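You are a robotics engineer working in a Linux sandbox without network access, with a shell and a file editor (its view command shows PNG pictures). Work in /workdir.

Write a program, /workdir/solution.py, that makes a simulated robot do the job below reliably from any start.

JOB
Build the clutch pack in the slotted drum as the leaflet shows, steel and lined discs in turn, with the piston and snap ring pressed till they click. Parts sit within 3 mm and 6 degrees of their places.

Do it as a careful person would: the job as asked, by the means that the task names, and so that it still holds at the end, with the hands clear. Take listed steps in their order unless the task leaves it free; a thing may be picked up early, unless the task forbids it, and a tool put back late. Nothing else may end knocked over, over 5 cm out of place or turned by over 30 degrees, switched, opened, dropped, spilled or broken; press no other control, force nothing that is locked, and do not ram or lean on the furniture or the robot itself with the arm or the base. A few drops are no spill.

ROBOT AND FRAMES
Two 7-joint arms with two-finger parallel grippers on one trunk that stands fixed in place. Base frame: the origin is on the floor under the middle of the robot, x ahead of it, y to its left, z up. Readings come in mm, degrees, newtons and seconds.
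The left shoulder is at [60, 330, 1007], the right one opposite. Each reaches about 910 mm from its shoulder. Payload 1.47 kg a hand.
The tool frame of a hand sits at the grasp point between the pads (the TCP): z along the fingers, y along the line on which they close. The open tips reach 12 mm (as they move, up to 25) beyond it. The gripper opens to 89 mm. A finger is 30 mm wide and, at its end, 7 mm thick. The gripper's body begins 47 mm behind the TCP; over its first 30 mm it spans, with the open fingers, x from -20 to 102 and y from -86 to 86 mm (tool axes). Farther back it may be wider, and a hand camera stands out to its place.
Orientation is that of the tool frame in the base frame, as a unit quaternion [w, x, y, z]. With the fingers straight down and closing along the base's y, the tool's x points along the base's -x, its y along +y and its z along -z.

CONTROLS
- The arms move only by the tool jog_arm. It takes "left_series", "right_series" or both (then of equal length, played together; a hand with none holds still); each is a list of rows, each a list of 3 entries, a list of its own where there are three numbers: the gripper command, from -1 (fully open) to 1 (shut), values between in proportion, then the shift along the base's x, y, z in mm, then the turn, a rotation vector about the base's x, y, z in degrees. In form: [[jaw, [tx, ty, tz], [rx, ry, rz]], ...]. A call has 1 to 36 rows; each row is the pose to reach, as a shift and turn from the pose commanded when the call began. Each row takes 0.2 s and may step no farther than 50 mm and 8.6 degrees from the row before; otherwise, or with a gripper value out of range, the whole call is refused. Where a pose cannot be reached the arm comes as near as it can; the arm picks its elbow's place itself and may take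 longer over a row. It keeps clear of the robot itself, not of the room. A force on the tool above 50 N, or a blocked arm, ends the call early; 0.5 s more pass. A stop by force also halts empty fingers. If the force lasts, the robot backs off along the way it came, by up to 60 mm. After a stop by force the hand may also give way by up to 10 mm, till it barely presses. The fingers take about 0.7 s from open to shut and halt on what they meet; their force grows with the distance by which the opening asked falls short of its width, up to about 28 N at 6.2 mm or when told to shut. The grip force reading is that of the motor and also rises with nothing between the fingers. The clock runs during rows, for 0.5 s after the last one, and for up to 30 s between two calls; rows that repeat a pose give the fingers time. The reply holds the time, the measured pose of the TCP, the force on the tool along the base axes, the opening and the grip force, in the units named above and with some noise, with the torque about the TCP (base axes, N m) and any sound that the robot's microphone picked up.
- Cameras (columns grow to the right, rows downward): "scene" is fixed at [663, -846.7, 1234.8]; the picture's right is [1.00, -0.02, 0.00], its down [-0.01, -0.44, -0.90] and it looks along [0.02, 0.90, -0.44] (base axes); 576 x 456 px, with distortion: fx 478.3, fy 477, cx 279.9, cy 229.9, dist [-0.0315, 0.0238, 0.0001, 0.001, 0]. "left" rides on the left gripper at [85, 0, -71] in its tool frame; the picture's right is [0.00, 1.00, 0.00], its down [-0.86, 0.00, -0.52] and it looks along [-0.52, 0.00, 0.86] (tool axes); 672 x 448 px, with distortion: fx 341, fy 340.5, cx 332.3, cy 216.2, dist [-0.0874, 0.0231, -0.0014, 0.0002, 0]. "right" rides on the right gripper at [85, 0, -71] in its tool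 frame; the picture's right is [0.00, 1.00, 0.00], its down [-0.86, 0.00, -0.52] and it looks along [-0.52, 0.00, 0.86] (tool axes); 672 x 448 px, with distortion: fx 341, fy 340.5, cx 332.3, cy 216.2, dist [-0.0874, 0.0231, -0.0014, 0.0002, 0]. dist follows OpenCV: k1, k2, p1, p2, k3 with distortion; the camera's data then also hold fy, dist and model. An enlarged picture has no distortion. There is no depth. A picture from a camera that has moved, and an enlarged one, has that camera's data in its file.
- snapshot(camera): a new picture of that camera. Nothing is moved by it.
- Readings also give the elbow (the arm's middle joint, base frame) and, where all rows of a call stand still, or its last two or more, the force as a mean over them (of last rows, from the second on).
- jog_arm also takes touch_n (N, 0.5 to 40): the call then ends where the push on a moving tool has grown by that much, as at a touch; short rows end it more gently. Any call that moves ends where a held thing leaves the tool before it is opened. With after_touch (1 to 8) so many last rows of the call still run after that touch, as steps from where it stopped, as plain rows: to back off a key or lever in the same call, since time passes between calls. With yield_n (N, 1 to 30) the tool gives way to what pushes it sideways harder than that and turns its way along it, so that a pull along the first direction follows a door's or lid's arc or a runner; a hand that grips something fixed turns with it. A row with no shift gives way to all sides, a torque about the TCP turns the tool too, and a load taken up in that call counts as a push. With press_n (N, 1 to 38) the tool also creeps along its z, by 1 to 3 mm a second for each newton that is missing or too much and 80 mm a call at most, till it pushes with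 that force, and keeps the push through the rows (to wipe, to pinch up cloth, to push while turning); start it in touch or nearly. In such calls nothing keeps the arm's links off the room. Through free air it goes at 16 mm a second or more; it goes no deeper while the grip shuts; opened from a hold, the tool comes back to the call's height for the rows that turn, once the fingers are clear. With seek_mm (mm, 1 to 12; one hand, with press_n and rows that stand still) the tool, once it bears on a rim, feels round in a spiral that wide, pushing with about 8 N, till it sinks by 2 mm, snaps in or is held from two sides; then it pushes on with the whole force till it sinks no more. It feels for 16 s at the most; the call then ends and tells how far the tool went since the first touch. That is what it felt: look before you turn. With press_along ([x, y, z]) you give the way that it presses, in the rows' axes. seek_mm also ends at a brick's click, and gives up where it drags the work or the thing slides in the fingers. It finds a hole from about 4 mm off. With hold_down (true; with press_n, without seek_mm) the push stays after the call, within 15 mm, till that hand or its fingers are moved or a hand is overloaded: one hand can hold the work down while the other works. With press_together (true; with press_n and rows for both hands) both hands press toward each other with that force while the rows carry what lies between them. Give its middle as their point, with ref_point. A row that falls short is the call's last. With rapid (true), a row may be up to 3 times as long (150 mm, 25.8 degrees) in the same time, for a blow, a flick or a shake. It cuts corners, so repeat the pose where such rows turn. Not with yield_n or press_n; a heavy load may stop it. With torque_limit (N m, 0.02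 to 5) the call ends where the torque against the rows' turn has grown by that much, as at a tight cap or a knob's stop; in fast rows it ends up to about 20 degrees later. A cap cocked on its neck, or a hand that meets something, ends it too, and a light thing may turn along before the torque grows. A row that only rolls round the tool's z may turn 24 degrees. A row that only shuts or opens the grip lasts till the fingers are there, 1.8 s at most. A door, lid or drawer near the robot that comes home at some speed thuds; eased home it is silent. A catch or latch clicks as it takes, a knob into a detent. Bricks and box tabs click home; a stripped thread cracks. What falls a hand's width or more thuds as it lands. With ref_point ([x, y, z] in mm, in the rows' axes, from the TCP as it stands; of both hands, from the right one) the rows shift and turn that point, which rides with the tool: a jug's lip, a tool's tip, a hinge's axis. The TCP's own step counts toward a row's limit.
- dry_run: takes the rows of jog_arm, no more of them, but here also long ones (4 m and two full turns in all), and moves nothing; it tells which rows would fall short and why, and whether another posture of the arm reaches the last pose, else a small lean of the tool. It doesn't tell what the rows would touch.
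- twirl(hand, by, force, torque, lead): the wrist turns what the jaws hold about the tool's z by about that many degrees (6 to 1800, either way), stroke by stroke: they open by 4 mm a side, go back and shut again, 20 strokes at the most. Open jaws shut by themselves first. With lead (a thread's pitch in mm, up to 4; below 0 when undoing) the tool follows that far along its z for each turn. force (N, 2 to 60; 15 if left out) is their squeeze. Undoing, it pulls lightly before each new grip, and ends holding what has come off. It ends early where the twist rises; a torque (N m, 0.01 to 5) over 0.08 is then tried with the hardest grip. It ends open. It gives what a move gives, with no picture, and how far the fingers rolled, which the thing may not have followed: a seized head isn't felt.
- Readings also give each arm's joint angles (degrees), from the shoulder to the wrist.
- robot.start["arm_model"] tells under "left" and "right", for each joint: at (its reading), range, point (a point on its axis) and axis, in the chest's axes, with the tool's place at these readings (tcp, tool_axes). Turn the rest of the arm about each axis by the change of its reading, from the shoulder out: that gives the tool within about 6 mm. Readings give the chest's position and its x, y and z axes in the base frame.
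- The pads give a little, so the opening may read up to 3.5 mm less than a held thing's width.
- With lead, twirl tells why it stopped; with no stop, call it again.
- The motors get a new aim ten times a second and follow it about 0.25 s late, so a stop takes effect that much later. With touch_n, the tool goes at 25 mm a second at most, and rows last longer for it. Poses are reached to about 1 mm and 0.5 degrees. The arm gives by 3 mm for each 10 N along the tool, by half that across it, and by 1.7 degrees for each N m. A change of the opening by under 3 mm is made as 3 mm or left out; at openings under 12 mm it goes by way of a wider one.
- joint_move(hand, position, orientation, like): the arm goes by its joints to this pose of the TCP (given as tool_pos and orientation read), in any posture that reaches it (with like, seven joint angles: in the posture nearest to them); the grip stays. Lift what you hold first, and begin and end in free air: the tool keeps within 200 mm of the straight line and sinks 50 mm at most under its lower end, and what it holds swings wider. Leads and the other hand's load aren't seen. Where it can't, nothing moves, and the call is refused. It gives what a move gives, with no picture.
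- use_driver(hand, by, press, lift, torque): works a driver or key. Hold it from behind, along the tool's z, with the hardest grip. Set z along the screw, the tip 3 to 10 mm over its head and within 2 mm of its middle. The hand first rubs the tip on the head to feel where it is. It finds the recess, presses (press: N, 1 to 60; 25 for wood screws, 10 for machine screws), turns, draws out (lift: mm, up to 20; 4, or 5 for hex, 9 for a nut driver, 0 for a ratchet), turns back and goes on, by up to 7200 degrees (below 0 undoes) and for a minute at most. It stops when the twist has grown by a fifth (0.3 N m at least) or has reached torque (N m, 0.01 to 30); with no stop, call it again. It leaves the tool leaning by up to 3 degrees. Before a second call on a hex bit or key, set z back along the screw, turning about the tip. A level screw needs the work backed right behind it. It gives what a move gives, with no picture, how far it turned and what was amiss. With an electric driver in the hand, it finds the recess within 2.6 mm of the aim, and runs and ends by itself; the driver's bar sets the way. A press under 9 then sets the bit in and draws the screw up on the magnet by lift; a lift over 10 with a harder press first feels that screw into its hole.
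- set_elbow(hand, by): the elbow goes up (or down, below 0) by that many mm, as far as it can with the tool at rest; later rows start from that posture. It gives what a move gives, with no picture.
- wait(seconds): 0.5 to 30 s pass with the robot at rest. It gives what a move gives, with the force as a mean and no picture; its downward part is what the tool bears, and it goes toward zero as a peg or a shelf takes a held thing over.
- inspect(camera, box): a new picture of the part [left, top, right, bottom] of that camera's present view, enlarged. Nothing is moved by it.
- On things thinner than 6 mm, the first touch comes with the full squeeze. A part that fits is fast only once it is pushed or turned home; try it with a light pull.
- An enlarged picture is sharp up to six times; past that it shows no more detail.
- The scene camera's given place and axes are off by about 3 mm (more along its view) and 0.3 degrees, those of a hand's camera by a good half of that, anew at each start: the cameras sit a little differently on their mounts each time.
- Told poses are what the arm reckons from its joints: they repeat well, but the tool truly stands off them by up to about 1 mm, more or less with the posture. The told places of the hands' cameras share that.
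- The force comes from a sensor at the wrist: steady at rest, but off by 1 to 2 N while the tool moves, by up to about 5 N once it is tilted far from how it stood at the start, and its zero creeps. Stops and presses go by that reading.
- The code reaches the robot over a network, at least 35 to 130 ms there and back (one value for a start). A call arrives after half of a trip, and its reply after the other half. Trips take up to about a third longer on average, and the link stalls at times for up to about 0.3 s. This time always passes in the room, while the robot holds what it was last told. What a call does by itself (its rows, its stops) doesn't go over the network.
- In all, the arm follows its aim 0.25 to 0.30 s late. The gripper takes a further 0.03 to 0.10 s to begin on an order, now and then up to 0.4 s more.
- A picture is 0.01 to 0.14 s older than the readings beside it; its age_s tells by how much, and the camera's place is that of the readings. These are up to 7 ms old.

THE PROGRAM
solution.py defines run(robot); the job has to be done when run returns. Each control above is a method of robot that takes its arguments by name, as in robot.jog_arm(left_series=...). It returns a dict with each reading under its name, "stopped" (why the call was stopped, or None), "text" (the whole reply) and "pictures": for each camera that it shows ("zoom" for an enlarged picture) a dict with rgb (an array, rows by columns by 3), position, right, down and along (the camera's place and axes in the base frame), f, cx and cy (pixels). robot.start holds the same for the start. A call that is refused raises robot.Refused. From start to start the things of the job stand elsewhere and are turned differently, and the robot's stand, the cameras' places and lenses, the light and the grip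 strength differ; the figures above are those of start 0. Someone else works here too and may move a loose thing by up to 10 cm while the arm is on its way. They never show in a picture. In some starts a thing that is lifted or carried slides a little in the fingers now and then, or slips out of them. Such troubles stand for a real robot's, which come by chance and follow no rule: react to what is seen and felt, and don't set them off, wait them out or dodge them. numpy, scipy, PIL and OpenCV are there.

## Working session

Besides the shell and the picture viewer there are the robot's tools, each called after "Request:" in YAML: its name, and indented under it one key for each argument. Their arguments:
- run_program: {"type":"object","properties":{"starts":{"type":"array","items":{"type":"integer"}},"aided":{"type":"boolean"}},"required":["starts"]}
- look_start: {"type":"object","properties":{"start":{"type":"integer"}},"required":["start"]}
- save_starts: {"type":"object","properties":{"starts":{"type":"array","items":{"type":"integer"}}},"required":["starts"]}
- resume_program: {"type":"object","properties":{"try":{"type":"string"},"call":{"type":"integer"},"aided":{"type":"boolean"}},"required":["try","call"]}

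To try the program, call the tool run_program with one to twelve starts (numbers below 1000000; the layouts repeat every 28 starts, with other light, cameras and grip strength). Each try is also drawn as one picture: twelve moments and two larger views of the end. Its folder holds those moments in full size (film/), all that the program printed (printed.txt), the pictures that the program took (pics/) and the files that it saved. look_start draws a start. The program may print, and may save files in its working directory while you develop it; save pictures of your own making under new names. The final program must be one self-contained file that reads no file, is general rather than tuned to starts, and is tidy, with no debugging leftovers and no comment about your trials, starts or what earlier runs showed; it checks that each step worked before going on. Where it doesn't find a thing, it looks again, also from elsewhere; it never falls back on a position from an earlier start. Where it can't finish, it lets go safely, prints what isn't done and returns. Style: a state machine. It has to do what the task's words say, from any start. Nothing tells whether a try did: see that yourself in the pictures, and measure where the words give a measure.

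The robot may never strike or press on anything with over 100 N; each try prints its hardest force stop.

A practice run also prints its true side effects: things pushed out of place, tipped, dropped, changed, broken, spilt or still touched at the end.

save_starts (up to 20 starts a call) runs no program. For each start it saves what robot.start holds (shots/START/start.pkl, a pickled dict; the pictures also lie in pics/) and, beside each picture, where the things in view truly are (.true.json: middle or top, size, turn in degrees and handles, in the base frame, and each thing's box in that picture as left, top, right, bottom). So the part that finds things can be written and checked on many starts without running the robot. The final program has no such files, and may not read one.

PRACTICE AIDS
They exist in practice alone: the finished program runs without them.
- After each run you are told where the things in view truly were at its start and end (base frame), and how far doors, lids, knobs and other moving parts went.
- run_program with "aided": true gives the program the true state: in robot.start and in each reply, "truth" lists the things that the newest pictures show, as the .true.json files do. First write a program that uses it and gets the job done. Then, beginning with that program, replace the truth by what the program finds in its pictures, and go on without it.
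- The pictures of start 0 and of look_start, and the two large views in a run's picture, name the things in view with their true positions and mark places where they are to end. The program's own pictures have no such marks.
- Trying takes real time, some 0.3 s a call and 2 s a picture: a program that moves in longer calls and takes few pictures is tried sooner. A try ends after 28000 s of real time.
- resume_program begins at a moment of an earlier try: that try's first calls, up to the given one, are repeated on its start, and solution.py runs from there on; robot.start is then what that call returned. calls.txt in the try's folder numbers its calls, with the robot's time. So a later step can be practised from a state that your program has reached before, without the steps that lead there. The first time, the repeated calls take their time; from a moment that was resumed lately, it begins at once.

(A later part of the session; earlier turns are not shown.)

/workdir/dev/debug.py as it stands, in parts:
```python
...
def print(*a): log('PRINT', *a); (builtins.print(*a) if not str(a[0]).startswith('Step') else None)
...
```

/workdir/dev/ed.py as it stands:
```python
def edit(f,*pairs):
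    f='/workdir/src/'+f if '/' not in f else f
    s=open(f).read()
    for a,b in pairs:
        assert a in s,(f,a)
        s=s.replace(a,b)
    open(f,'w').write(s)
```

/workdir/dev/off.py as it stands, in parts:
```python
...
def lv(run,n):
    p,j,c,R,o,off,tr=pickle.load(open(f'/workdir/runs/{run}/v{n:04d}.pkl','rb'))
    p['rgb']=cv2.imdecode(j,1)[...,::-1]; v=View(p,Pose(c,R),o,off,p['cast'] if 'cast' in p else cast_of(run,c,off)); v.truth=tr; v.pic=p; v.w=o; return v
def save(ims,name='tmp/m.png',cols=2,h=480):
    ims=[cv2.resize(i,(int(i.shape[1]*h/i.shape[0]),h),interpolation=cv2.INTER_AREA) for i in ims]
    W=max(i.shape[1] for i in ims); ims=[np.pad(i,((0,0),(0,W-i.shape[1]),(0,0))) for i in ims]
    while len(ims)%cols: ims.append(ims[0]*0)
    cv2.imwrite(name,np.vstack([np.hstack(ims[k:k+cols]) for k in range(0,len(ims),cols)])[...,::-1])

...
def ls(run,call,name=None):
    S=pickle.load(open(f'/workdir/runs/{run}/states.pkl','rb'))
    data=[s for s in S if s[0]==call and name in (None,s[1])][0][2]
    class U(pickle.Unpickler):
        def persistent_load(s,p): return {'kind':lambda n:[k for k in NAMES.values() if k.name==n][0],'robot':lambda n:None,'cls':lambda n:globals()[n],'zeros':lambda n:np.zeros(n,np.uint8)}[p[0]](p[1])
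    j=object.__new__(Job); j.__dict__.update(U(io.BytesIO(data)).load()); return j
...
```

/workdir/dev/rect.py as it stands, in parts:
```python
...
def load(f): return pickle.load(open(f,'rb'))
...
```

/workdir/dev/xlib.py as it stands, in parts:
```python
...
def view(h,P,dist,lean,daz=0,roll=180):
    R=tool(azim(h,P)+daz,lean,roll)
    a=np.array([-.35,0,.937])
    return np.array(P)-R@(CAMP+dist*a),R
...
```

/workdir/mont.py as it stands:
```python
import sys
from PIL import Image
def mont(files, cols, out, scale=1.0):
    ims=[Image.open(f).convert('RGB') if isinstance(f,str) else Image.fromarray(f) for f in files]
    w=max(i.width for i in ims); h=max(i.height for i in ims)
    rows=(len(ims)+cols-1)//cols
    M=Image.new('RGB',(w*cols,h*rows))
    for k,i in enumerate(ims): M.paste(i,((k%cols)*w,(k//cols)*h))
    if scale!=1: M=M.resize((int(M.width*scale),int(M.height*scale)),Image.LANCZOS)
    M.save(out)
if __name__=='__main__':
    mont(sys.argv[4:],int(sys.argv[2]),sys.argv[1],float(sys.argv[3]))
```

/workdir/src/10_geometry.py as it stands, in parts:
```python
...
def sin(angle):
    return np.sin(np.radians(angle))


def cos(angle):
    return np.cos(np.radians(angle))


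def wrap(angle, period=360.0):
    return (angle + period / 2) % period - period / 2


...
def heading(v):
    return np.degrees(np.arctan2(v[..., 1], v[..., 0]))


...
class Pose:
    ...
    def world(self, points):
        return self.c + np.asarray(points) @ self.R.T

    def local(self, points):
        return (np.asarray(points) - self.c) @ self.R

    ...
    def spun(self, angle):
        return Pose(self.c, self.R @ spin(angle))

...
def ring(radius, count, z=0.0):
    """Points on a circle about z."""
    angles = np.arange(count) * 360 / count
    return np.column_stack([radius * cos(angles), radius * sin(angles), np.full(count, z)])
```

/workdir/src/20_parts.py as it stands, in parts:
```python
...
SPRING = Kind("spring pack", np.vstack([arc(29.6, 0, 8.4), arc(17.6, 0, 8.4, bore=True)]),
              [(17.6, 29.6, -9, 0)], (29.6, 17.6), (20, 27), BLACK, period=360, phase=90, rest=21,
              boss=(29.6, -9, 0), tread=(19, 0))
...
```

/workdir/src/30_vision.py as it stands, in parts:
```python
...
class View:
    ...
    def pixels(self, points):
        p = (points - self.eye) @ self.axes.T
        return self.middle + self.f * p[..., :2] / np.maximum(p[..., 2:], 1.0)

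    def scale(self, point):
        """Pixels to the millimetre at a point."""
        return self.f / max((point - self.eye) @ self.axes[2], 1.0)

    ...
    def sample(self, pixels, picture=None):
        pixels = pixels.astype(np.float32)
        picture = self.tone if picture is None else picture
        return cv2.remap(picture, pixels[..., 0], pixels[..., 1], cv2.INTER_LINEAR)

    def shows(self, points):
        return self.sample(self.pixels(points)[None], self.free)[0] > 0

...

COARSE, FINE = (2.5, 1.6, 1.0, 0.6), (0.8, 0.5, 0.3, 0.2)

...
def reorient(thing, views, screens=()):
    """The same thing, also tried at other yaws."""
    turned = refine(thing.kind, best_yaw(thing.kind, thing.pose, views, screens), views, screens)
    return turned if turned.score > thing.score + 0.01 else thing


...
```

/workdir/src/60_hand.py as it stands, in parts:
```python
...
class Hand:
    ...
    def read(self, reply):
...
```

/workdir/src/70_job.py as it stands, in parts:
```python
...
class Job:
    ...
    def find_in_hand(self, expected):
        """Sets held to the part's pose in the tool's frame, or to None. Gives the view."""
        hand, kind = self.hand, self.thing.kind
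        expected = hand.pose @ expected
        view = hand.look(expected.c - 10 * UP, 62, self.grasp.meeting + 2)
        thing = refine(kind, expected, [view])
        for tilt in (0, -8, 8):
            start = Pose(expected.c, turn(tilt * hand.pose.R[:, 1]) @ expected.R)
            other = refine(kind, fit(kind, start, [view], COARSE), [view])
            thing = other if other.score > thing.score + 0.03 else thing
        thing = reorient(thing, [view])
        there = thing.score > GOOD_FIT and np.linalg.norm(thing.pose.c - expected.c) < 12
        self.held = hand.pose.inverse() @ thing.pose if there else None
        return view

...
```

```bash
cd /workdir; cat > dev/coil.py <<'EOF'
exec(open('/workdir/dev/off.py').read())
import re
def coil(pose, view, r, z):
    angles = np.arange(360.0)
    points = pose.world(ring(r, len(angles), z))
    facing = angles_f = cos(angles - heading(pose.local(view.eye)))
    red, green, blue = (view.sample(view.pixels(points)[None])[0] - view.white).T
    votes = np.clip(green - np.maximum(red, blue) - 0.1, 0, 0.3) * np.maximum(facing - 0.3, 0) * view.shows(points)
    return heading(np.array([votes @ cos(12 * angles), votes @ sin(12 * angles)])) / 12, np.hypot(votes @ cos(12 * angles), votes @ sin(12 * angles))
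rows = []
for d in sorted(glob.glob('/workdir/runs/050_start*') + glob.glob('/workdir/runs/046_start*')):
    run = os.path.basename(d)
    S = pickle.load(open(d + '/states.pkl', 'rb'))
    vs = sorted(int(os.path.basename(f)[1:5]) for f in glob.glob(d + '/v*.pkl'))
    for call, name, _ in S:
        if name not in ('take', 'carry', 'lower'): continue
        j = ls(run, call, name)
        if j.thing.kind is not SPRING: continue
        n = max(v for v in vs if v <= call); v = lv(run, n)
        pose = j.thing.pose if name == 'take' else j.hand.pose @ j.held
        u = [t for t in v.truth if t['name'].startswith('return')][0]
        res = [coil(pose, v, r, z) for r, z in ((27.5, -4.5), (27.5, -6), (27, -7.5))]
        err = [wrap(pose.yaw + a - (u['yaw'] + 90), 30) for a, s in res]
        rows.append(err)
        print(run, name, n, f"model {pose.yaw:.1f} true {u['yaw'] + 90:.1f}", np.array(err), np.array([s for a, s in res]))
EOF
python3 dev/coil.py 2>&1 | cut -c1-130 | awk 'NR<=200' | tail -80
```

```text
046_start112 take 123 model 0.2 true -1.0 [1.22 1.22 1.22] [0. 0. 0.]
046_start112 carry 128 model 0.2 true -1.0 [3.15 1.31 1.52] [0.09 1.53 1.6 ]
046_start112 lower 130 model 0.2 true -1.0 [ 1.25 -0.39  0.05] [0.   1.61 1.69]
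046_start113 take 123 model 0.4 true 0.0 [0.36 4.36 4.36] [0.   0.03 0.02]
046_start113 carry 128 model 0.4 true 0.0 [-0.66 -0.82 -0.79] [0.06 2.6  2.73]
046_start113 lower 130 model 0.2 true 0.0 [ 0.24 -0.82 -0.84] [0.   1.49 1.76]
046_start114 take 124 model -0.2 true -3.0 [2.77 2.77 2.77] [0. 0. 0.]
046_start114 carry 129 model -0.2 true -4.0 [2.98 1.07 1.11] [0.14 2.06 2.35]
046_start114 lower 131 model 0.2 true -3.0 [-0.5   0.27  0.4 ] [0.6  2.76 2.91]
046_start115 take 123 model 0.1 true -1.0 [1.08 0.26 0.32] [0.   0.87 0.77]
046_start115 carry 128 model 0.1 true -1.0 [-0.05 -0.53 -0.43] [0.05 2.63 3.08]
046_start115 lower 130 model -0.0 true -1.0 [ 0.84 -0.6  -0.63] [0.02 2.69 3.08]
046_start116 take 125 model -0.1 true 0.0 [-0.1 -0.1 -0.1] [0. 0. 0.]
046_start116 carry 130 model -0.1 true 0.0 [-0.11 -0.8  -0.43] [0.   0.85 0.94]
046_start116 lower 132 model -0.0 true 0.0 [-0.    0.57  0.36] [0.   0.67 0.85]
046_start117 take 124 model -0.0 true -4.0 [3.99 3.99 3.99] [0. 0. 0.]
046_start117 carry 129 model -0.0 true -4.0 [3.98 2.83 3.98] [0.   0.03 0.  ]
046_start117 lower 131 model -0.4 true -5.0 [4.57 2.77 3.08] [0.   0.07 0.01]
046_start118 take 162 model 0.2 true 0.0 [0.24 0.24 0.24] [0. 0. 0.]
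046_start118 carry 167 model 0.3 true 0.0 [0.26 0.09 0.02] [0.   1.72 1.78]
046_start118 lower 169 model 0.0 true 0.0 [0.01 0.35 0.17] [0.   1.16 1.29]
046_start119 take 124 model 0.1 true 3.0 [-2.95 -2.95 -2.95] [0. 0. 0.]
046_start119 carry 129 model 0.1 true 3.0 [ 2.83 -0.24 -0.09] [0.08 1.38 1.46]
046_start119 lower 131 model 0.3 true 3.0 [5.82 1.42 1.47] [0.05 1.43 1.49]
046_start120 take 140 model -1.2 true -1.0 [-0.21 -0.07  0.18] [0.   1.41 1.63]
046_start120 carry 145 model -1.1 true -2.0 [1.56 1.08 0.99] [2.91 3.94 4.13]
046_start120 lower 147 model -0.3 true 0.0 [0.01 0.27 0.15] [3.57 4.63 4.74]
046_start121 take 123 model -0.1 true 0.0 [-0.06 -4.39 -0.06] [0.   0.02 0.  ]
046_start121 carry 128 model -0.1 true 0.0 [-0.06  0.56  0.61] [0.   1.2  1.48]
046_start121 take 162 model 0.2 true 0.0 [0.19 0.19 0.19] [0. 0. 0.]
046_start121 carry 167 model 0.2 true 0.0 [0.19 0.19 0.19] [0. 0. 0.]
046_start121 lower 169 model -0.4 true -1.0 [ 0.65 -2.55 -2.51] [0.   0.16 0.1 ]
046_start124 take 125 model -0.0 true -4.0 [4. 4. 4.] [0. 0. 0.]
046_start124 carry 130 model 0.0 true -4.0 [4.   0.09 0.22] [0.   0.8  0.85]
046_start124 lower 132 model -0.0 true -4.0 [3.95 0.19 0.26] [0.   0.86 0.93]
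046_start125 take 143 model -0.2 true 0.0 [-0.19 -0.19 -0.19] [0. 0. 0.]
046_start125 carry 148 model -0.2 true 0.0 [-0.19 -1.17 -1.06] [0.   1.28 1.33]
046_start125 lower 150 model 0.4 true 1.0 [-0.61 -0.09  0.07] [0.   1.26 1.4 ]
050_start140 take 124 model 0.1 true -1.0 [1.14 1.14 1.14] [0. 0. 0.]
050_start140 carry 129 model 0.1 true -1.0 [1.14 1.14 1.14] [0. 0. 0.]
050_start140 lower 131 model -0.5 true -2.0 [1.49 1.49 1.49] [0. 0. 0.]
050_start141 take 124 model 0.0 true 0.0 [0.05 0.05 0.05] [0. 0. 0.]
050_start141 carry 129 model 0.1 true 0.0 [ 0.08 -0.07  0.11] [0.   1.68 1.65]
050_start141 lower 131 model 0.7 true 1.0 [4.71 0.67 0.65] [0.01 1.31 1.35]
050_start142 take 128 model 0.2 true -3.0 [3.22 3.22 3.22] [0. 0. 0.]
050_start142 carry 133 model 0.2 true -3.0 [3.22 0.46 0.07] [0.   1.65 1.77]
050_start142 lower 135 model 0.3 true -3.0 [ 3.29 -0.95 -1.02] [0.   1.77 1.89]
050_start143 take 124 model 0.0 true -1.0 [1.02 1.02 1.02] [0. 0. 0.]
050_start143 carry 129 model 0.0 true -1.0 [1.02 0.93 0.5 ] [0.   1.28 1.33]
050_start143 lower 131 model 0.1 true -1.0 [1.13 1.02 0.85] [0.   0.94 1.11]
050_start145 take 126 model 0.3 true -4.0 [4.31 4.31 4.31] [0. 0. 0.]
050_start145 carry 131 model 0.4 true -4.0 [4.42 2.14 2.2 ] [0.   0.46 0.36]
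050_start145 lower 133 model -0.1 true -5.0 [ 4.9  -0.26  0.47] [0.   0.49 0.35]
050_start146 take 125 model 0.2 true 0.0 [0.2 0.2 0.2] [0. 0. 0.]
050_start146 carry 130 model 0.2 true 0.0 [ 0.22 -0.44 -0.36] [0.   0.63 0.29]
050_start146 lower 132 model 0.3 true 0.0 [0.26 1.99 3.53] [0.   0.17 0.05]
050_start148 take 140 model 2.4 true -1.0 [3.45 1.89 1.68] [0.   1.59 2.07]
050_start148 carry 145 model 2.5 true -1.0 [1.36 1.03 1.01] [1.84 3.86 3.91]
050_start148 lower 147 model 0.1 true -3.0 [0.91 0.66 0.68] [0.37 3.55 3.68]
050_start149 take 123 model 0.2 true 0.0 [0.24 0.24 0.24] [0. 0. 0.]
050_start149 carry 128 model 0.2 true 0.0 [3.41 0.58 0.52] [0.14 1.74 1.96]
050_start149 lower 130 model 0.2 true -3.0 [ 0.12 -1.14 -1.02] [0.34 2.71 2.68]
050_start150 take 162 model -0.2 true -3.0 [2.76 2.76 2.76] [0. 0. 0.]
050_start150 carry 167 model -0.2 true -2.0 [ 3.43 -0.26 -0.45] [0.53 2.8  3.01]
050_start150 lower 169 model -0.2 true -2.0 [-0.68 -0.43 -0.51] [0.33 2.99 3.1 ]
050_start151 take 125 model 0.0 true 2.0 [-1.97 -1.97 -1.97] [0. 0. 0.]
050_start151 carry 130 model 0.0 true 2.0 [-1.98 -0.05  0.4 ] [0.   0.33 0.29]
050_start151 lower 132 model -0.2 true 2.0 [ 3.82 -0.24 -0.27] [0.01 1.75 1.84]
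050_start152 take 122 model -0.2 true -4.0 [3.78 2.76 4.43] [0.   0.11 0.05]
050_start152 carry 127 model -0.2 true -4.0 [ 3.78 -0.78 -0.67] [0.   1.77 1.91]
050_start152 lower 129 model -0.1 true -4.0 [3.88 0.88 0.48] [0.   1.14 1.46]
050_start153 take 123 model -0.3 true 0.0 [-0.33 -0.33 -0.33] [0. 0. 0.]
050_start153 carry 128 model -0.3 true 0.0 [0.45 0.53 0.46] [0.08 2.15 2.19]
050_start153 lower 130 model -0.0 true 0.0 [-0.04  0.17 -0.04] [0.   1.75 1.93]
```

```bash
cd /workdir; cat > dev/coil2.py <<'EOF'
exec(open('/workdir/dev/off.py').read())
ims=[]
for run, call, name in (('050_start140',129,'carry'),('050_start140',131,'lower'),('046_start117',131,'lower'),('046_start121',169,'lower'),('050_start146',132,'lower'),('050_start153',130,'lower')):
    S = pickle.load(open(f'/workdir/runs/{run}/states.pkl', 'rb'))
    vs = sorted(int(os.path.basename(f)[1:5]) for f in glob.glob(f'/workdir/runs/{run}/v*.pkl'))
    j = ls(run, call, name); n = max(v for v in vs if v <= call); v = lv(run, n)
    pose = j.hand.pose @ j.held
    e = pose.local(v.eye); print(run, e, np.degrees(np.arctan2(np.hypot(*e[:2])-29.6, e[2])))
    im = (255*(v.rgb/255.)**0.5).astype(np.uint8)
    u,w = v.pixels(pose.c).astype(int); r=int(36*v.scale(pose.c))
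    ims.append(np.ascontiguousarray(im[max(w-r,0):w+r, max(u-r,0):u+r]))
save(ims, cols=3, h=500)
EOF
python3 dev/coil2.py
```

```text
050_start140 [ 58.48 -10.95 110.11] 15.190079736024554
050_start140 [ 58.75  -9.97 110.25] 15.216762497412033
046_start117 [ 59.04  -0.62 110.  ] 14.987090380205311
046_start121 [ 60.55 -10.68 106.44] 16.6772353655979
050_start146 [ 20.93  53.91 103.26] 15.290271288506629
050_start153 [ 63.94  23.08 104.01] 20.253433139461468
```

View /workdir/tmp/m.png

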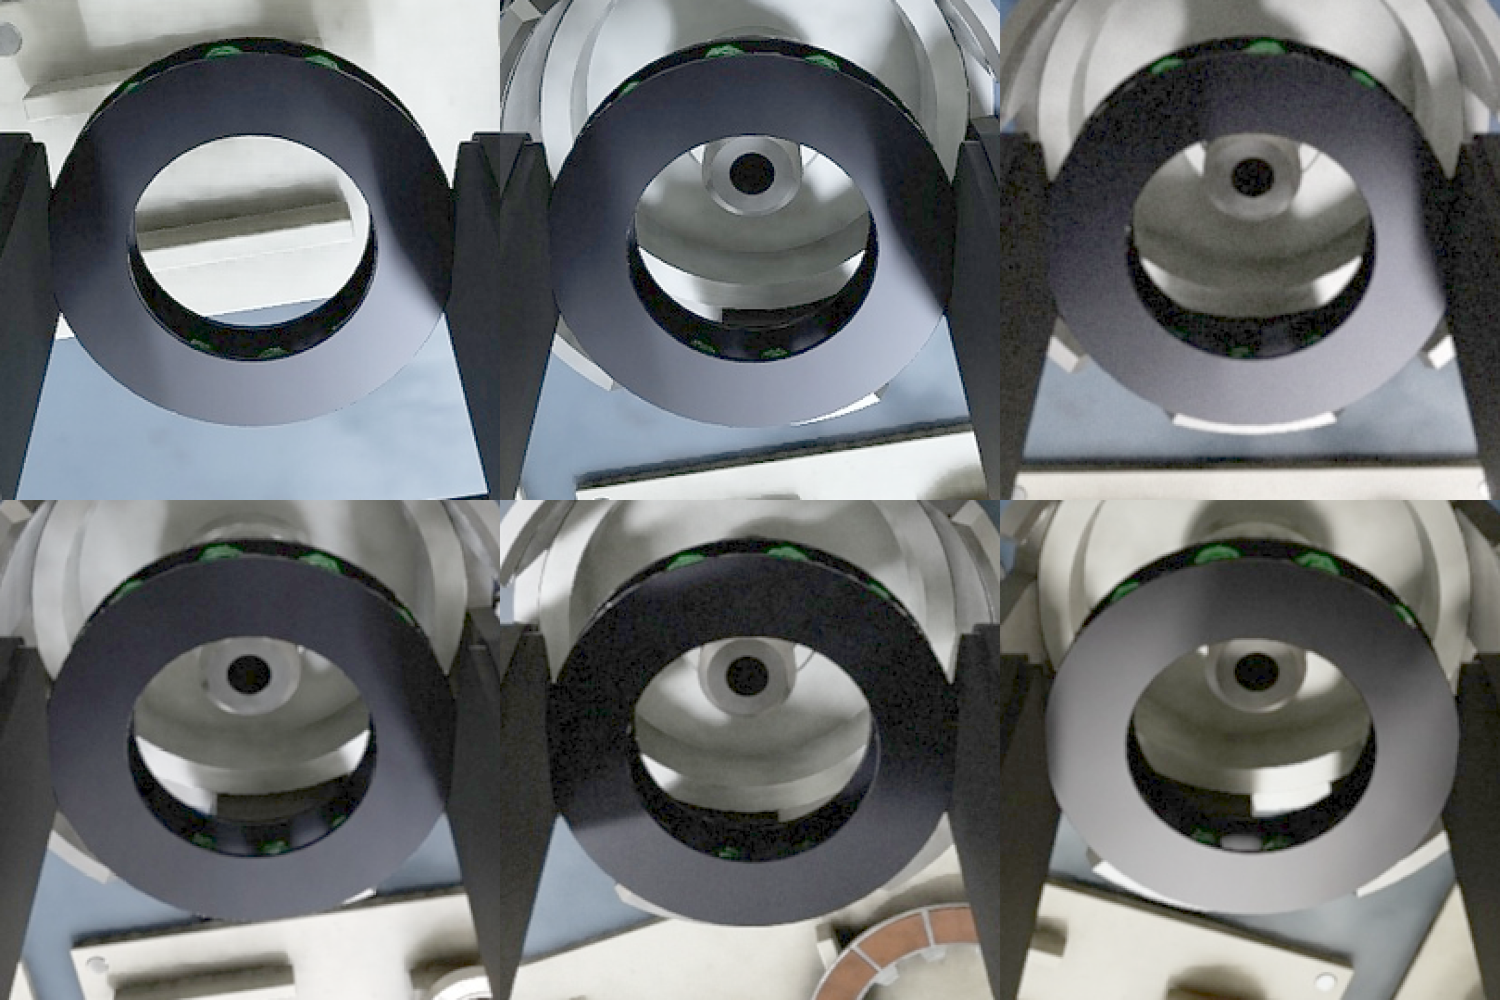

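```bash
cd /workdir; cat > /tmp/p.py <<'EOF'
import sys; sys.path.insert(0,'/workdir/dev')
from ed import edit
edit('src/30_vision.py', ('''COARSE, FINE = ''', '''def turned_to_coils(pose, view):
    """The spring pack's pose, turned to where its twelve green coils show between its plates."""
    angles = np.arange(360.0)
    points = pose.world(np.array([ring(r, len(angles), -6.0) for r in (27.5, 28.3, 29.1)]))
    red, green, blue = np.moveaxis(view.sample(view.pixels(points)) - view.white, -1, 0)
    facing = np.maximum(cos(angles - heading(pose.local(view.eye))) - 0.4, 0)
    votes = facing * np.clip(green - np.maximum(red, blue) - 0.1, 0, 0.3).max(0)
    wave = np.array([cos(12 * angles), sin(12 * angles)]) @ votes
    return pose.spun(heading(wave) / 12) if np.linalg.norm(wave) > 0.3 else pose


COARSE, FINE = '''))
EOF
cat dev/ed.py; cp -r src /tmp/src_051; python3 /tmp/p.py
cat > dev/coil.py <<'EOF'
exec(open('/workdir/dev/off.py').read())
errs = {}
for d in sorted(glob.glob('/workdir/runs/050_start*') + glob.glob('/workdir/runs/046_start*')):
    run = os.path.basename(d)
    S = pickle.load(open(d + '/states.pkl', 'rb'))
    vs = sorted(int(os.path.basename(f)[1:5]) for f in glob.glob(d + '/v*.pkl'))
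    for call, name, _ in S:
        if name not in ('take', 'carry', 'lower'): continue
        j = ls(run, call, name)
        if j.thing.kind is not SPRING: continue
        n = max(v for v in vs if v <= call); v = lv(run, n)
        pose = j.thing.pose if name == 'take' else j.hand.pose @ j.held
        u = [t for t in v.truth if t['name'].startswith('return')][0]
        q = turned_to_coils(pose, v)
        errs.setdefault(name, []).append(round(wrap(q.yaw - u['yaw'] - 90, 30), 1) if q is not pose else 'none')
for k, e in errs.items(): print(k, *e)
EOF
python3 dev/coil.py
```

```text
def edit(f,*pairs):
    f='/workdir/src/'+f if '/' not in f else f
    s=open(f).read()
    for a,b in pairs:
        assert a in s,(f,a)
        s=s.replace(a,b)
    open(f,'w').write(s)
take -0.1 -0.0 -0.2 -0.5 -0.3 -0.4 -0.3 0.1 0.6 0.1 none 0.0 -0.1 -0.4 0.5 -0.7 -0.2 -0.1 0.1 0.8 0.0 0.4 -0.4 -0.2 -0.0
carry 0.1 -0.1 0.9 -0.6 -0.3 -0.7 0.1 0.2 1.0 -0.0 none -0.1 -0.1 -0.1 0.6 -0.6 -0.4 -0.3 0.1 0.8 0.3 -0.9 -0.4 -0.2 0.1
lower -0.2 0.0 0.5 -0.4 0.4 0.4 -0.7 0.6 -0.1 -0.3 -0.4 -0.5 -0.2 -0.1 -0.3 0.1 0.6 0.3 0.4 -0.5 -0.8 -0.2 -0.1 0.0
```

```bash
cd /workdir; cat > /tmp/p.py <<'EOF'
import sys; sys.path.insert(0,'/workdir/dev')
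from ed import edit
edit('70_job.py', ('''        thing = reorient(thing, [view])
        there =''', '''        thing = reorient(thing, [view])
        if kind is SPRING:
            thing.pose = turned_to_coils(thing.pose, view)
        there ='''))
EOF
python3 /tmp/p.py; bash dev/build.sh; cat dev/sum.py
```

```text
1783 /workdir/solution.py
import sys,glob,re
import numpy as np
for d in sorted(glob.glob(f'/workdir/runs/{sys.argv[1]}_start*'),key=lambda d:int(d.split('start')[1])):
    L=open(d+'/log.txt').read().split('\n'); out=[]; kind='';step=0; last=None; st=''
    for l in L:
        m=re.match(r'#(\d+) t=(\d+) (\w+)',l)
        if m:
            n,st=m[1],m[3]
            if st in('survey','put_back','recover','give_up','nudge'): out.append(f'{st}#{n}')
            if st=='carry' and last=='lower': out.append(f'RELOWER#{n}')
            if st=='choose' and last in('check','examine','take','approach'): out.append(f'{last}>choose#{n}')
            if st=='examine' and last=='take': out.append(f'RETAKE#{n}')
            if st=='choose' and last=='let_go': out.append(f'aside:{kind}')
            if st=='mesh': t0=int(m[2])
            if last=='mesh': out.append(f'mesh{int(m[2])-t0}s{rocks}')
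            rocks=[]
            last=st
        m=re.match(r'    (\w+).*lean (\d+) depth (\d+)',l)
        if m: kind=m[1]; g=f'{m[2]}/{m[3]}'; prev=None
        if l.startswith('    rock'): rocks.append(float(l.split()[2]) or float(l.split()[1]))
        if 'Step' in l: step=int(l.split()[2][:-1])
        m=re.match(r'    held \[(.*?)\] \[(.*?)\]',l)
        if m:
            v=np.array((m[1]+' '+m[2]).split(),float)
            dv=v-(prev if prev is not None else 0)
            if np.linalg.norm(dv[:3])>(2.8 if prev is None else 2) or np.linalg.norm(dv[3:])>4: out.append(f"{'off' if prev is None else 'SLID'}:{kind}{g}#{n}{np.round(dv).astype(int).tolist()}".replace(' ',''))
            prev=v
        if 'NOT HELD' in l: out.append(f'NOTHELD:{kind}{g}#{n}')
        if 'pressed' in l and 'step_done' not in l: out.append(f'NOCLICK#{n}')
        if 'Traceback' in l or 'Refused' in l: out.append('CRASH')
        if 'CHAOS' in l: out.append('CHAOS:'+l.split()[1]+re.search(r' (\d\.\d\d) ',l)[1]+f'#{n}')
    print(d.split('/')[-1],f'steps {step}',' '.join(out[1:])[:600])
```

Request:
run_program:
  starts: [14,17,18,182,183,185,187,189]
  aided: true

```text
start 14: the program ran to its end; ended at 870 s after 652 calls; force stops 0; side effects: none; picture: runs/052_start14/film.png
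truly, at the start (base frame, mm): return spring pack middle [590.0, -12.0, 766.0], turned -90.0 degrees; needle thrust race middle [588.0, -93.0, 764.0], turned -89.0 degrees; lugged steel disc middle [620.0, 100.0, 763.0], turned -57.0 degrees; lined disc middle [620.0, -200.0, 763.0], turned -87.0 degrees; lugged steel disc middle [755.0, 100.0, 763.0], turned -65.0 degrees; lined disc middle [729.0, -207.0, 763.0], turned -91.0 degrees; lugged steel disc middle [608.0, 237.0, 763.0], turned -58.0 degrees; lined disc middle [624.0, -328.0, 763.0], turned -84.0 degrees; lugged steel disc middle [755.0, 229.0, 763.0], turned -62.0 degrees; lined disc middle [734.0, -345.0, 760.0], turned -88.0 degrees; thick backing disc middle [641.0, 369.0, 764.0], turned -88.0 degrees; splined hub middle [591.0, -439.0, 781.0], turned -74.0 degrees; apply piston middle [761.0, 264.0, 773.0], turned 114.0 degrees; snap ring middle [620.0, -460.0, 763.0], turned -90.0 degrees
truly, at the end (base frame, mm): return spring pack middle [745.0, -50.0, 789.0], turned -89.0 degrees; needle thrust race middle [745.0, -50.0, 796.0], turned -147.0 degrees; lugged steel disc middle [746.0, -51.0, 803.0], turned -90.0 degrees; lined disc middle [745.0, -50.0, 805.0], turned -90.0 degrees; lugged steel disc middle [745.0, -51.0, 798.0], turned -90.0 degrees; lined disc middle [745.0, -51.0, 801.0], turned -30.0 degrees; lugged steel disc middle [745.0, -50.0, 808.0], turned -90.0 degrees; lined disc middle [745.0, -50.0, 815.0], turned -60.0 degrees; lugged steel disc middle [745.0, -50.0, 813.0], turned -90.0 degrees; lined disc middle [745.0, -50.0, 810.0], turned 0.0 degrees; thick backing disc middle [745.0, -51.0, 818.0], turned -150.0 degrees; splined hub middle [745.0, -50.0, 814.0],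 turned -30.0 degrees; apply piston middle [745.0, -50.0, 788.0], turned 84.0 degrees; snap ring middle [745.0, -50.0, 822.0], turned -90.0 degrees
The clutch pack is built.

start 17: the program ran to its end; ended at 911 s after 667 calls; force stops 0; side effects: none; picture: runs/052_start17/film.png
truly, at the start (base frame, mm): return spring pack middle [587.0, 23.0, 766.0], turned -82.0 degrees; needle thrust race middle [590.0, -42.0, 764.0], turned -90.0 degrees; lugged steel disc middle [620.0, 150.0, 763.0], turned -57.0 degrees; lined disc middle [642.0, -139.0, 763.0], turned -85.0 degrees; lugged steel disc middle [767.0, 134.0, 762.0], turned -72.0 degrees; lined disc middle [759.0, -159.0, 763.0], turned -92.0 degrees; lugged steel disc middle [620.0, 280.0, 763.0], turned -54.0 degrees; lined disc middle [620.0, -257.0, 763.0], turned -89.0 degrees; lugged steel disc middle [756.0, 283.0, 763.0], turned -64.0 degrees; lined disc middle [760.0, -285.0, 763.0], turned -92.0 degrees; thick backing disc middle [632.0, 417.0, 764.0], turned -60.0 degrees; splined hub middle [607.0, -413.0, 778.0], turned 91.0 degrees; apply piston middle [732.0, 272.0, 773.0], turned -168.0 degrees; snap ring middle [643.0, -391.0, 763.0], turned -95.0 degrees
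truly, at the end (base frame, mm): return spring pack middle [746.0, 0.0, 789.0], turned -90.0 degrees; needle thrust race middle [745.0, 0.0, 796.0], turned -32.0 degrees; lugged steel disc middle [745.0, 0.0, 803.0], turned -90.0 degrees; lined disc middle [745.0, 0.0, 805.0], turned -29.0 degrees; lugged steel disc middle [745.0, 0.0, 798.0], turned -90.0 degrees; lined disc middle [745.0, 0.0, 801.0], turned -89.0 degrees; lugged steel disc middle [745.0, 0.0, 808.0], turned -90.0 degrees; lined disc middle [745.0, 0.0, 815.0], turned -89.0 degrees; lugged steel disc middle [745.0, 0.0, 813.0], turned -90.0 degrees; lined disc middle [745.0, 0.0, 810.0], turned -89.0 degrees; thick backing disc middle [745.0, 0.0, 818.0], turned -90.0 degrees; splined hub middle [745.0, 0.0, 814.0], turned 121.0 degrees; apply piston middle [745.0, 0.0, 788.0], turned 172.0 degrees; snap ring middle [745.0, 0.0, 822.0], turned -90.0 degrees
The clutch pack is built.

start 18: the program ran to its end; ended at 988 s after 667 calls; force stops 0; side effects: none; picture: runs/052_start18/film.png
truly, at the start (base frame, mm): return spring pack middle [590.0, -12.0, 766.0], turned -90.0 degrees; needle thrust race middle [590.0, -92.0, 764.0], turned -90.0 degrees; lugged steel disc middle [620.0, 100.0, 763.0], turned -57.0 degrees; lined disc middle [620.0, -200.0, 763.0], turned -87.0 degrees; lugged steel disc middle [757.0, 87.0, 763.0], turned -63.0 degrees; lined disc middle [740.0, -201.0, 763.0], turned -92.0 degrees; lugged steel disc middle [620.0, 230.0, 763.0], turned -54.0 degrees; lined disc middle [613.0, -341.0, 763.0], turned -85.0 degrees; lugged steel disc middle [756.0, 230.0, 763.0], turned -61.0 degrees; lined disc middle [743.0, -333.0, 763.0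], turned -66.0 degrees; thick backing disc middle [621.0, 381.0, 764.0], turned -58.0 degrees; splined hub middle [806.0, -316.0, 775.0], turned -98.0 degrees; apply piston middle [722.0, 212.0, 773.0], turned -62.0 degrees; snap ring middle [623.0, -467.0, 763.0], turned -84.0 degrees; slotted drum middle [745.0, -50.0, 791.0], turned -90.0 degrees
truly, at the end (base frame, mm): return spring pack middle [744.0, -51.0, 789.0], turned -87.0 degrees; needle thrust race middle [745.0, -51.0, 796.0], turned -148.0 degrees; lugged steel disc middle [744.0, -51.0, 803.0], turned -89.0 degrees; lined disc middle [744.0, -51.0, 805.0], turned -89.0 degrees; lugged steel disc middle [744.0, -50.0, 798.0], turned -89.0 degrees; lined disc middle [744.0, -51.0, 801.0], turned -150.0 degrees; lugged steel disc middle [744.0, -51.0, 808.0], turned -89.0 degrees; lined disc middle [744.0, -51.0, 810.0], turned -59.0 degrees; lugged steel disc middle [744.0, -51.0, 813.0], turned -89.0 degrees; lined disc middle [744.0, -51.0, 815.0], turned -59.0 degrees; thick backing disc middle [744.0, -51.0, 818.0], turned -89.0 degrees; splined hub middle [744.0, -51.0, 814.0], turned -89.0 degrees; apply piston middle [745.0, -51.0, 788.0], turned -81.0 degrees; snap ring middle [745.0, -50.0, 822.0], turned -89.0 degrees
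The clutch pack is built.

start 182: the program ran to its end; ended at 924 s after 665 calls; force stops 0; side effects: none; picture: runs/052_start182/film.png
truly, at the start (base frame, mm): return spring pack middle [590.0, -12.0, 766.0], turned -90.0 degrees; needle thrust race middle [588.0, -93.0, 764.0], turned -89.0 degrees; lugged steel disc middle [620.0, 100.0, 763.0], turned -57.0 degrees; lined disc middle [620.0, -200.0, 763.0], turned -87.0 degrees; lugged steel disc middle [755.0, 100.0, 763.0], turned -65.0 degrees; lined disc middle [729.0, -207.0, 763.0], turned -91.0 degrees; lugged steel disc middle [608.0, 237.0, 763.0], turned -58.0 degrees; lined disc middle [624.0, -328.0, 763.0], turned -84.0 degrees; lugged steel disc middle [755.0, 229.0, 763.0], turned -62.0 degrees; lined disc middle [734.0, -345.0, 760.0], turned -88.0 degrees; thick backing disc middle [641.0, 369.0, 764.0], turned -88.0 degrees; splined hub middle [591.0, -439.0, 781.0], turned -74.0 degrees; apply piston middle [761.0, 264.0, 773.0], turned 114.0 degrees; snap ring middle [620.0, -460.0, 763.0], turned -90.0 degrees; slotted drum middle [745.0, -50.0, 791.0], turned -90.0 degrees
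truly, at the end (base frame, mm): return spring pack middle [745.0, -50.0, 789.0], turned -90.0 degrees; needle thrust race middle [745.0, -50.0, 796.0], turned -150.0 degrees; lugged steel disc middle [745.0, -50.0, 803.0], turned -89.0 degrees; lined disc middle [745.0, -50.0, 805.0], turned -89.0 degrees; lugged steel disc middle [745.0, -50.0, 798.0], turned -90.0 degrees; lined disc middle [745.0, -50.0, 801.0], turned -149.0 degrees; lugged steel disc middle [745.0, -50.0, 808.0], turned -89.0 degrees; lined disc middle [745.0, -50.0, 815.0], turned -59.0 degrees; lugged steel disc middle [745.0, -50.0, 813.0], turned -89.0 degrees; lined disc middle [745.0, -50.0, 810.0], turned 1.0 degrees; thick backing disc middle [745.0, -50.0, 818.0], turned -150.0 degrees; splined hub middle [745.0, -50.0, 814.0], turned -30.0 degrees; apply piston middle [745.0, -50.0, 788.0], turned 94.0 degrees; snap ring middle [745.0, -50.0, 822.0], turned -90.0 degrees
The clutch pack is built.

start 183: the program ran to its end; ended at 855 s after 638 calls; force stops 0; side effects: none; picture: runs/052_start183/film.png
truly, at the start (base frame, mm): return spring pack middle [584.0, 84.0, 766.0], turned -87.0 degrees; needle thrust race middle [592.0, 10.0, 764.0], turned -89.0 degrees; lugged steel disc middle [620.0, 200.0, 763.0], turned -57.0 degrees; lined disc middle [624.0, -92.0, 763.0], turned -84.0 degrees; lugged steel disc middle [755.0, 200.0, 763.0], turned -65.0 degrees; lined disc middle [751.0, -111.0, 763.0], turned -96.0 degrees; lugged steel disc middle [606.0, 325.0, 763.0], turned -61.0 degrees; lined disc middle [619.0, -226.0, 763.0], turned -87.0 degrees; lugged steel disc middle [757.0, 332.0, 763.0], turned -65.0 degrees; lined disc middle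 [756.0, -226.0, 763.0], turned -95.0 degrees; thick backing disc middle [605.0, 463.0, 764.0], turned -54.0 degrees; splined hub middle [804.0, -329.0, 770.0], turned 87.0 degrees; apply piston middle [717.0, 334.0, 773.0], turned 91.0 degrees; snap ring middle [670.0, -359.0, 760.0], turned -92.0 degrees
truly, at the end (base frame, mm): return spring pack middle [745.0, 49.0, 789.0], turned -89.0 degrees; needle thrust race middle [745.0, 50.0, 796.0], turned -32.0 degrees; lugged steel disc middle [745.0, 49.0, 803.0], turned -90.0 degrees; lined disc middle [745.0, 49.0, 805.0], turned -90.0 degrees; lugged steel disc middle [745.0, 50.0, 798.0], turned -89.0 degrees; lined disc middle [745.0, 50.0, 801.0], turned -90.0 degrees; lugged steel disc middle [745.0, 49.0, 813.0], turned -90.0 degrees; lined disc middle [745.0, 50.0, 815.0], turned -90.0 degrees; lugged steel disc middle [745.0, 49.0, 808.0], turned -90.0 degrees; lined disc middle [745.0, 50.0, 810.0], turned -90.0 degrees; thick backing disc middle [745.0, 50.0, 818.0], turned -90.0 degrees; splined hub middle [745.0, 50.0, 814.0], turned 120.0 degrees; apply piston middle [745.0, 50.0, 788.0], turned 61.0 degrees; snap ring middle [745.0, 50.0, 822.0], turned -89.0 degrees
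The clutch pack is built.

start 185: the program ran to its end; ended at 1194 s after 759 calls; force stops 0; side effects: none; picture: runs/052_start185/film.png
truly, at the start (base frame, mm): return spring pack middle [587.0, 23.0, 766.0], turned -82.0 degrees; needle thrust race middle [590.0, -42.0, 764.0], turned -90.0 degrees; lugged steel disc middle [620.0, 150.0, 763.0], turned -57.0 degrees; lined disc middle [642.0, -140.0, 763.0], turned -85.0 degrees; lugged steel disc middle [768.0, 134.0, 762.0], turned -72.0 degrees; lined disc middle [759.0, -159.0, 763.0], turned -92.0 degrees; lugged steel disc middle [620.0, 280.0, 763.0], turned -54.0 degrees; lined disc middle [620.0, -257.0, 763.0], turned -89.0 degrees; lugged steel disc middle [756.0, 282.0, 763.0], turned -64.0 degrees; lined disc middle [759.0, -285.0, 763.0], turned -92.0 degrees; thick backing disc middle [632.0, 417.0, 764.0], turned -60.0 degrees; splined hub middle [606.0, -414.0, 778.0], turned 91.0 degrees; apply piston middle [732.0, 272.0, 773.0], turned -168.0 degrees; snap ring middle [643.0, -391.0, 763.0], turned -95.0 degrees
truly, at the end (base frame, mm): return spring pack middle [744.0, 0.0, 789.0], turned -90.0 degrees; needle thrust race middle [745.0, 0.0, 796.0], turned -35.0 degrees; lugged steel disc middle [745.0, 0.0, 803.0], turned -90.0 degrees; lined disc middle [745.0, 0.0, 805.0], turned -30.0 degrees; lugged steel disc middle [745.0, 0.0, 798.0], turned -90.0 degrees; lined disc middle [745.0, 0.0, 801.0], turned -90.0 degrees; lugged steel disc middle [745.0, 0.0, 808.0], turned -90.0 degrees; lined disc middle [745.0, 0.0, 815.0], turned -90.0 degrees; lugged steel disc middle [745.0, 0.0, 813.0], turned -90.0 degrees; lined disc middle [745.0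, 0.0, 810.0], turned -90.0 degrees; thick backing disc middle [745.0, 0.0, 818.0], turned -90.0 degrees; splined hub middle [745.0, 0.0, 814.0], turned 120.0 degrees; apply piston middle [745.0, 0.0, 788.0], turned 163.0 degrees; snap ring middle [658.0, -376.0, 755.0], turned -108.0 degrees
Not done: snap ring.

start 187: the program ran to its end; ended at 931 s after 660 calls; force stops 0; side effects: none; picture: runs/052_start187/film.png
truly, at the start (base frame, mm): return spring pack middle [590.0, -12.0, 766.0], turned -90.0 degrees; needle thrust race middle [590.0, -92.0, 764.0], turned -90.0 degrees; lugged steel disc middle [620.0, 100.0, 763.0], turned -57.0 degrees; lined disc middle [620.0, -200.0, 763.0], turned -87.0 degrees; lugged steel disc middle [754.0, 81.0, 763.0], turned -67.0 degrees; lined disc middle [751.0, -209.0, 763.0], turned -90.0 degrees; lugged steel disc middle [620.0, 230.0, 763.0], turned -54.0 degrees; lined disc middle [627.0, -314.0, 764.0], turned -90.0 degrees; lugged steel disc middle [755.0, 230.0, 763.0], turned -62.0 degrees; lined disc middle [761.0, -368.0, 762.0], turned -88.0 degrees; thick backing disc middle [607.0, 371.0, 764.0], turned -51.0 degrees; splined hub middle [561.0, -336.0, 774.0], turned 149.0 degrees; apply piston middle [747.0, 314.0, 772.0], turned -81.0 degrees; snap ring middle [615.0, -441.0, 762.0], turned -83.0 degrees
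truly, at the end (base frame, mm): return spring pack middle [745.0, -50.0, 789.0], turned -93.0 degrees; needle thrust race middle [745.0, -49.0, 796.0], turned -148.0 degrees; lugged steel disc middle [745.0, -50.0, 803.0], turned -93.0 degrees; lined disc middle [745.0, -50.0, 805.0], turned -91.0 degrees; lugged steel disc middle [744.0, -50.0, 798.0], turned -92.0 degrees; lined disc middle [745.0, -50.0, 801.0], turned -91.0 degrees; lugged steel disc middle [745.0, -50.0, 813.0], turned -93.0 degrees; lined disc middle [745.0, -50.0, 815.0], turned -91.0 degrees; lugged steel disc middle [745.0, -50.0, 808.0], turned -93.0 degrees; lined disc middle [745.0, -50.0, 810.0], turned -61.0 degrees; thick backing disc middle [745.0, -50.0, 818.0], turned -93.0 degrees; splined hub middle [745.0, -50.0, 814.0], turned 179.0 degrees; apply piston middle [745.0, -50.0, 788.0], turned -102.0 degrees; snap ring middle [745.0, -49.0, 822.0], turned -93.0 degrees
The clutch pack is built.

start 189: the program ran to its end; ended at 928 s after 671 calls; force stops 0; side effects: none; picture: runs/052_start189/film.png
truly, at the start (base frame, mm): return spring pack middle [590.0, -12.0, 766.0], turned -90.0 degrees; needle thrust race middle [590.0, -92.0, 764.0], turned -90.0 degrees; lugged steel disc middle [605.0, 100.0, 763.0], turned -63.0 degrees; lined disc middle [647.0, -194.0, 763.0], turned -93.0 degrees; lugged steel disc middle [771.0, 101.0, 763.0], turned -70.0 degrees; lined disc middle [760.0, -213.0, 763.0], turned -95.0 degrees; lugged steel disc middle [620.0, 230.0, 763.0], turned -54.0 degrees; lined disc middle [627.0, -332.0, 763.0], turned -85.0 degrees; lugged steel disc middle [757.0, 238.0, 763.0], turned -67.0 degrees; lined disc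 middle [758.0, -341.0, 763.0], turned -86.0 degrees; thick backing disc middle [602.0, 366.0, 764.0], turned -53.0 degrees; splined hub middle [609.0, -431.0, 780.0], turned -2.0 degrees; apply piston middle [743.0, 399.0, 771.0], turned -172.0 degrees; snap ring middle [639.0, -465.0, 765.0], turned -90.0 degrees; slotted drum middle [745.0, -50.0, 791.0], turned -90.0 degrees
truly, at the end (base frame, mm): return spring pack middle [745.0, -51.0, 789.0], turned -86.0 degrees; lugged steel disc middle [745.0, -51.0, 803.0], turned -88.0 degrees; lined disc middle [745.0, -51.0, 805.0], turned -59.0 degrees; lugged steel disc middle [745.0, -51.0, 798.0], turned -88.0 degrees; lined disc middle [745.0, -51.0, 801.0], turned -89.0 degrees; lugged steel disc middle [745.0, -51.0, 813.0], turned -88.0 degrees; lined disc middle [745.0, -51.0, 815.0], turned -59.0 degrees; lugged steel disc middle [745.0, -51.0, 808.0], turned -88.0 degrees; lined disc middle [745.0, -51.0, 810.0], turned -59.0 degrees; thick backing disc middle [746.0, -51.0, 818.0], turned -147.0 degrees; splined hub middle [745.0, -51.0, 814.0], turned 31.0 degrees; apply piston middle [745.0, -50.0, 788.0], turned 151.0 degrees; snap ring middle [745.0, -50.0, 822.0], turned -87.0 degrees
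The clutch pack is built.
```

```bash
cd /workdir; python3 dev/sum.py 052; grep -n "Step" runs/052_start185/log.txt | tail -3; grep -n -i "snap" runs/052_start185/log.txt | cut -c1-200 | head -40
```

```text
052_start14 steps 14 survey#431 mesh0s[] off:snap24/5#601[0,-4,-2,0,2,-5]
052_start17 steps 14 off:spring15/10#122[0,0,-1,0,2,7] survey#417 mesh17s[5.5, -4.8] examine>choose#596 aside:snap off:snap24/5#620[0,-2,0,-2,2,-4]
052_start18 steps 14 off:thrust9/7#156[0,0,-1,-5,-1,0] survey#421 aside:hub mesh30s[5.5, 5.5, -3.5]
052_start182 steps 14 off:piston21/12#41[0,0,-5,0,0,0] survey#431 mesh36s[5.5, 7.0, 5.5]
052_start183 steps 14 off:thrust9/7#155[1,2,-2,2,2,0] survey#351 mesh0s[] off:snap30/5#588[1,-2,1,-2,0,-4]
052_start185 steps 13 off:spring15/10#125[0,0,-2,1,2,7] survey#428 mesh32s[5.5, 5.5, -5.2] examine>choose#605 approach>choose#611 survey#615 examine>choose#637 take>choose#650 take>choose#663 take>choose#676 take>choose#689 take>choose#702 take>choose#715 examine>choose#719 take>choose#732 take>choose#745 take>choose#758 give_up#758
052_start187 steps 14 SLID:thrust9/7#160[-1,1,2,2,1,0] off:steel27/5#280[0,0,3,1,1,-1] off:steel27/5#427[0,0,3,0,0,0] aside:hub mesh40s[5.5, 5.5, 7.0, 7.2]
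052_start189 steps 14 mesh42s[5.5, 5.5, 7.0, -6.1] survey#598
310:PRINT Step 11: the lined disc is in.
333:PRINT Step 12: the backing disc is in.
380:PRINT Step 13: the hub is in.
7:    pist[-13,273,-44]t1s0.72 stee[-124,280,-62]t0s0.87 stee[-124,150,-62]t1s0.83 back[-113,417,-60]t1s0.82 stee[23,135,-64]t8s0.81 spri[-158,23,-56]t2s0.76 line[-125,-257,-62]t0s0.76 line[15,-284,-6
60:   #117 l 750.7 -2.2 821.9 F -0.9 0.0 23.8 w 24.5 g 1.8 {'heard': 'snap'}
260:    back[-113,417,-60]t1s0.83 stee[12,283,-63]t0s0.82 line[-125,-257,-62]t1s0.75 snap[-102,-391,-62]t9s0.72 hub[-137,-414,-32]t2s0.54
383:    snap r [ 642.9 -391.1  759.7] t6.3 y-95.2 s0.74 TRUE [643.0, -391.0, 759.0] t6 y-96 err [-0.1 -0.2 -0.3] no grasp 
387:    snap r [ 642.8 -391.2  760.1] t6.1 y-95.1 s0.84 TRUE [643.0, -391.0, 759.0] t6 y-96 err [-0.2 -0.3  0.1] r lean 0 depth 3 w10 band cost 4.7 dir -85
389:    close snap [0. 0. 0.] 0.0  [-19.2 -23.3   4.1]
393:    snap r [ 642.8 -391.2  760.1] t6.1 y-95.1 s0.84 TRUE [662.0, -368.0, 755.0] t0 y-109 err [-19.2 -23.3   4.1] r lean 0 depth 3 w10 band cost 4.7 dir -85
395:    snap[-82,-368,-70]t1s0.77
400:    snap r [ 661.7 -367.8  755.7] t0.5 y-109.2 s0.72 TRUE [662.0, -368.0, 755.0] t0 y-109 err [-0.3  0.2 -0.3] r lean 12 depth 1 w7 band cost 9.2 dir -19
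404:    snap r [ 661.8 -367.7  755.7] t0.3 y-109.2 s0.76 TRUE [662.0, -368.0, 755.0] t0 y-109 err [-0.2  0.3 -0.3] r lean 24 depth 1 w7 band cost 10.3 dir -19
406:    close snap [ 0.4 -0.5 -0.1] 0.3  [ 0.2 -0.2 -0.3]
415:    snap r [ 660.1 -369.   756.8] t0.1 y-109.7 s0.76 TRUE [661.0, -369.0, 755.0] t0 y-110 err [-0.9  0.   0.8] r lean 18 depth 2 w7 band cost 7.5 dir 0
417:    close snap [ 0.8 -0.  -0.3] -0.2  [-0.1 -0.   0.5]
425:    snap r [ 661.8 -372.1  756.7] t0.5 y-107.2 s0.71 TRUE [662.0, -372.0, 755.0] t0 y-107 err [-0.2 -0.1  0.7] r lean 0 depth 2 w10 band cost 3.5 dir -17
427:    close snap [ 1.  -0.2 -0.7] 0.4  [ 0.8 -0.4 -0. ]
436:    snap r [ 662.  -371.6  756.6] t0.2 y-107.9 s0.76 TRUE [663.0, -371.0, 755.0] t0 y-108 err [-1.  -0.6  0.6] r lean 0 depth 2 w10 band cost 4.1 dir -38
438:    close snap [ 1.  -0.8 -0.9] 0.2  [ 0.  -1.4 -0.3]
447:    snap r [ 661.2 -372.9  755.7] t0.3 y-107.8 s0.72 TRUE [662.0, -373.0, 755.0] t0 y-108 err [-0.8  0.1 -0.3] r lean 39 depth 1 w6 band cost 10.6 dir -18
449:    close snap [-0.1 -0.8  0.2] -0.1  [-0.9 -0.7 -0.1]
458:    snap r [ 660.6 -374.2  756.4] t0.3 y-109.9 s0.76 TRUE [661.0, -374.0, 755.0] t0 y-110 err [-0.4 -0.3  0.4] r lean 0 depth 2 w10 band cost 5.0 dir -60
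460:    close snap [ 0.7 -1.7 -1.1] 0.1  [ 0.3 -1.9 -0.7]
470:    snap r [ 657.1 -378.6  758. ] t0.4 y-107.3 s0.71 TRUE [657.0, -378.0, 755.0] t0 y-107 err [ 0.1 -0.6  2. ] r lean 12 depth 1 w7 band cost 9.7 dir -27
473:    snap r [ 656.7 -378.4  757.8] t0.3 y-107.3 s0.75 TRUE [657.0, -378.0, 755.0] t0 y-107 err [-0.3 -0.4  1.8] r lean 27 depth 3 w7 band cost 6.0 dir 13
475:    close snap [ 0.3  0.5 -0.2] 0.0  [-0.   0.   1.6]
483:    snap r [ 656.9 -376.7  758. ] t0.5 y-107.2 s0.71 TRUE [658.0, -377.0, 755.0] t0 y-108 err [-1.1  0.3  2. ] r lean 39 depth 3 w7 band cost 6.6 dir 3
485:    close snap [-0.2  0.5 -0.1] 0.0  [-1.3  0.8  1.9]
492:    snap r [ 657.5 -376.2  757.7] t0.4 y-107.6 s0.70 TRUE [658.0, -376.0, 755.0] t0 y-108 err [-0.5 -0.2  1.7] r lean 33 depth 3 w7 band cost 7.0 dir -37
494:    close snap [ 0.6 -0.4 -0.1] 0.1  [ 0.1 -0.6  1.6]
503:PRINT Not done: snap ring.
```

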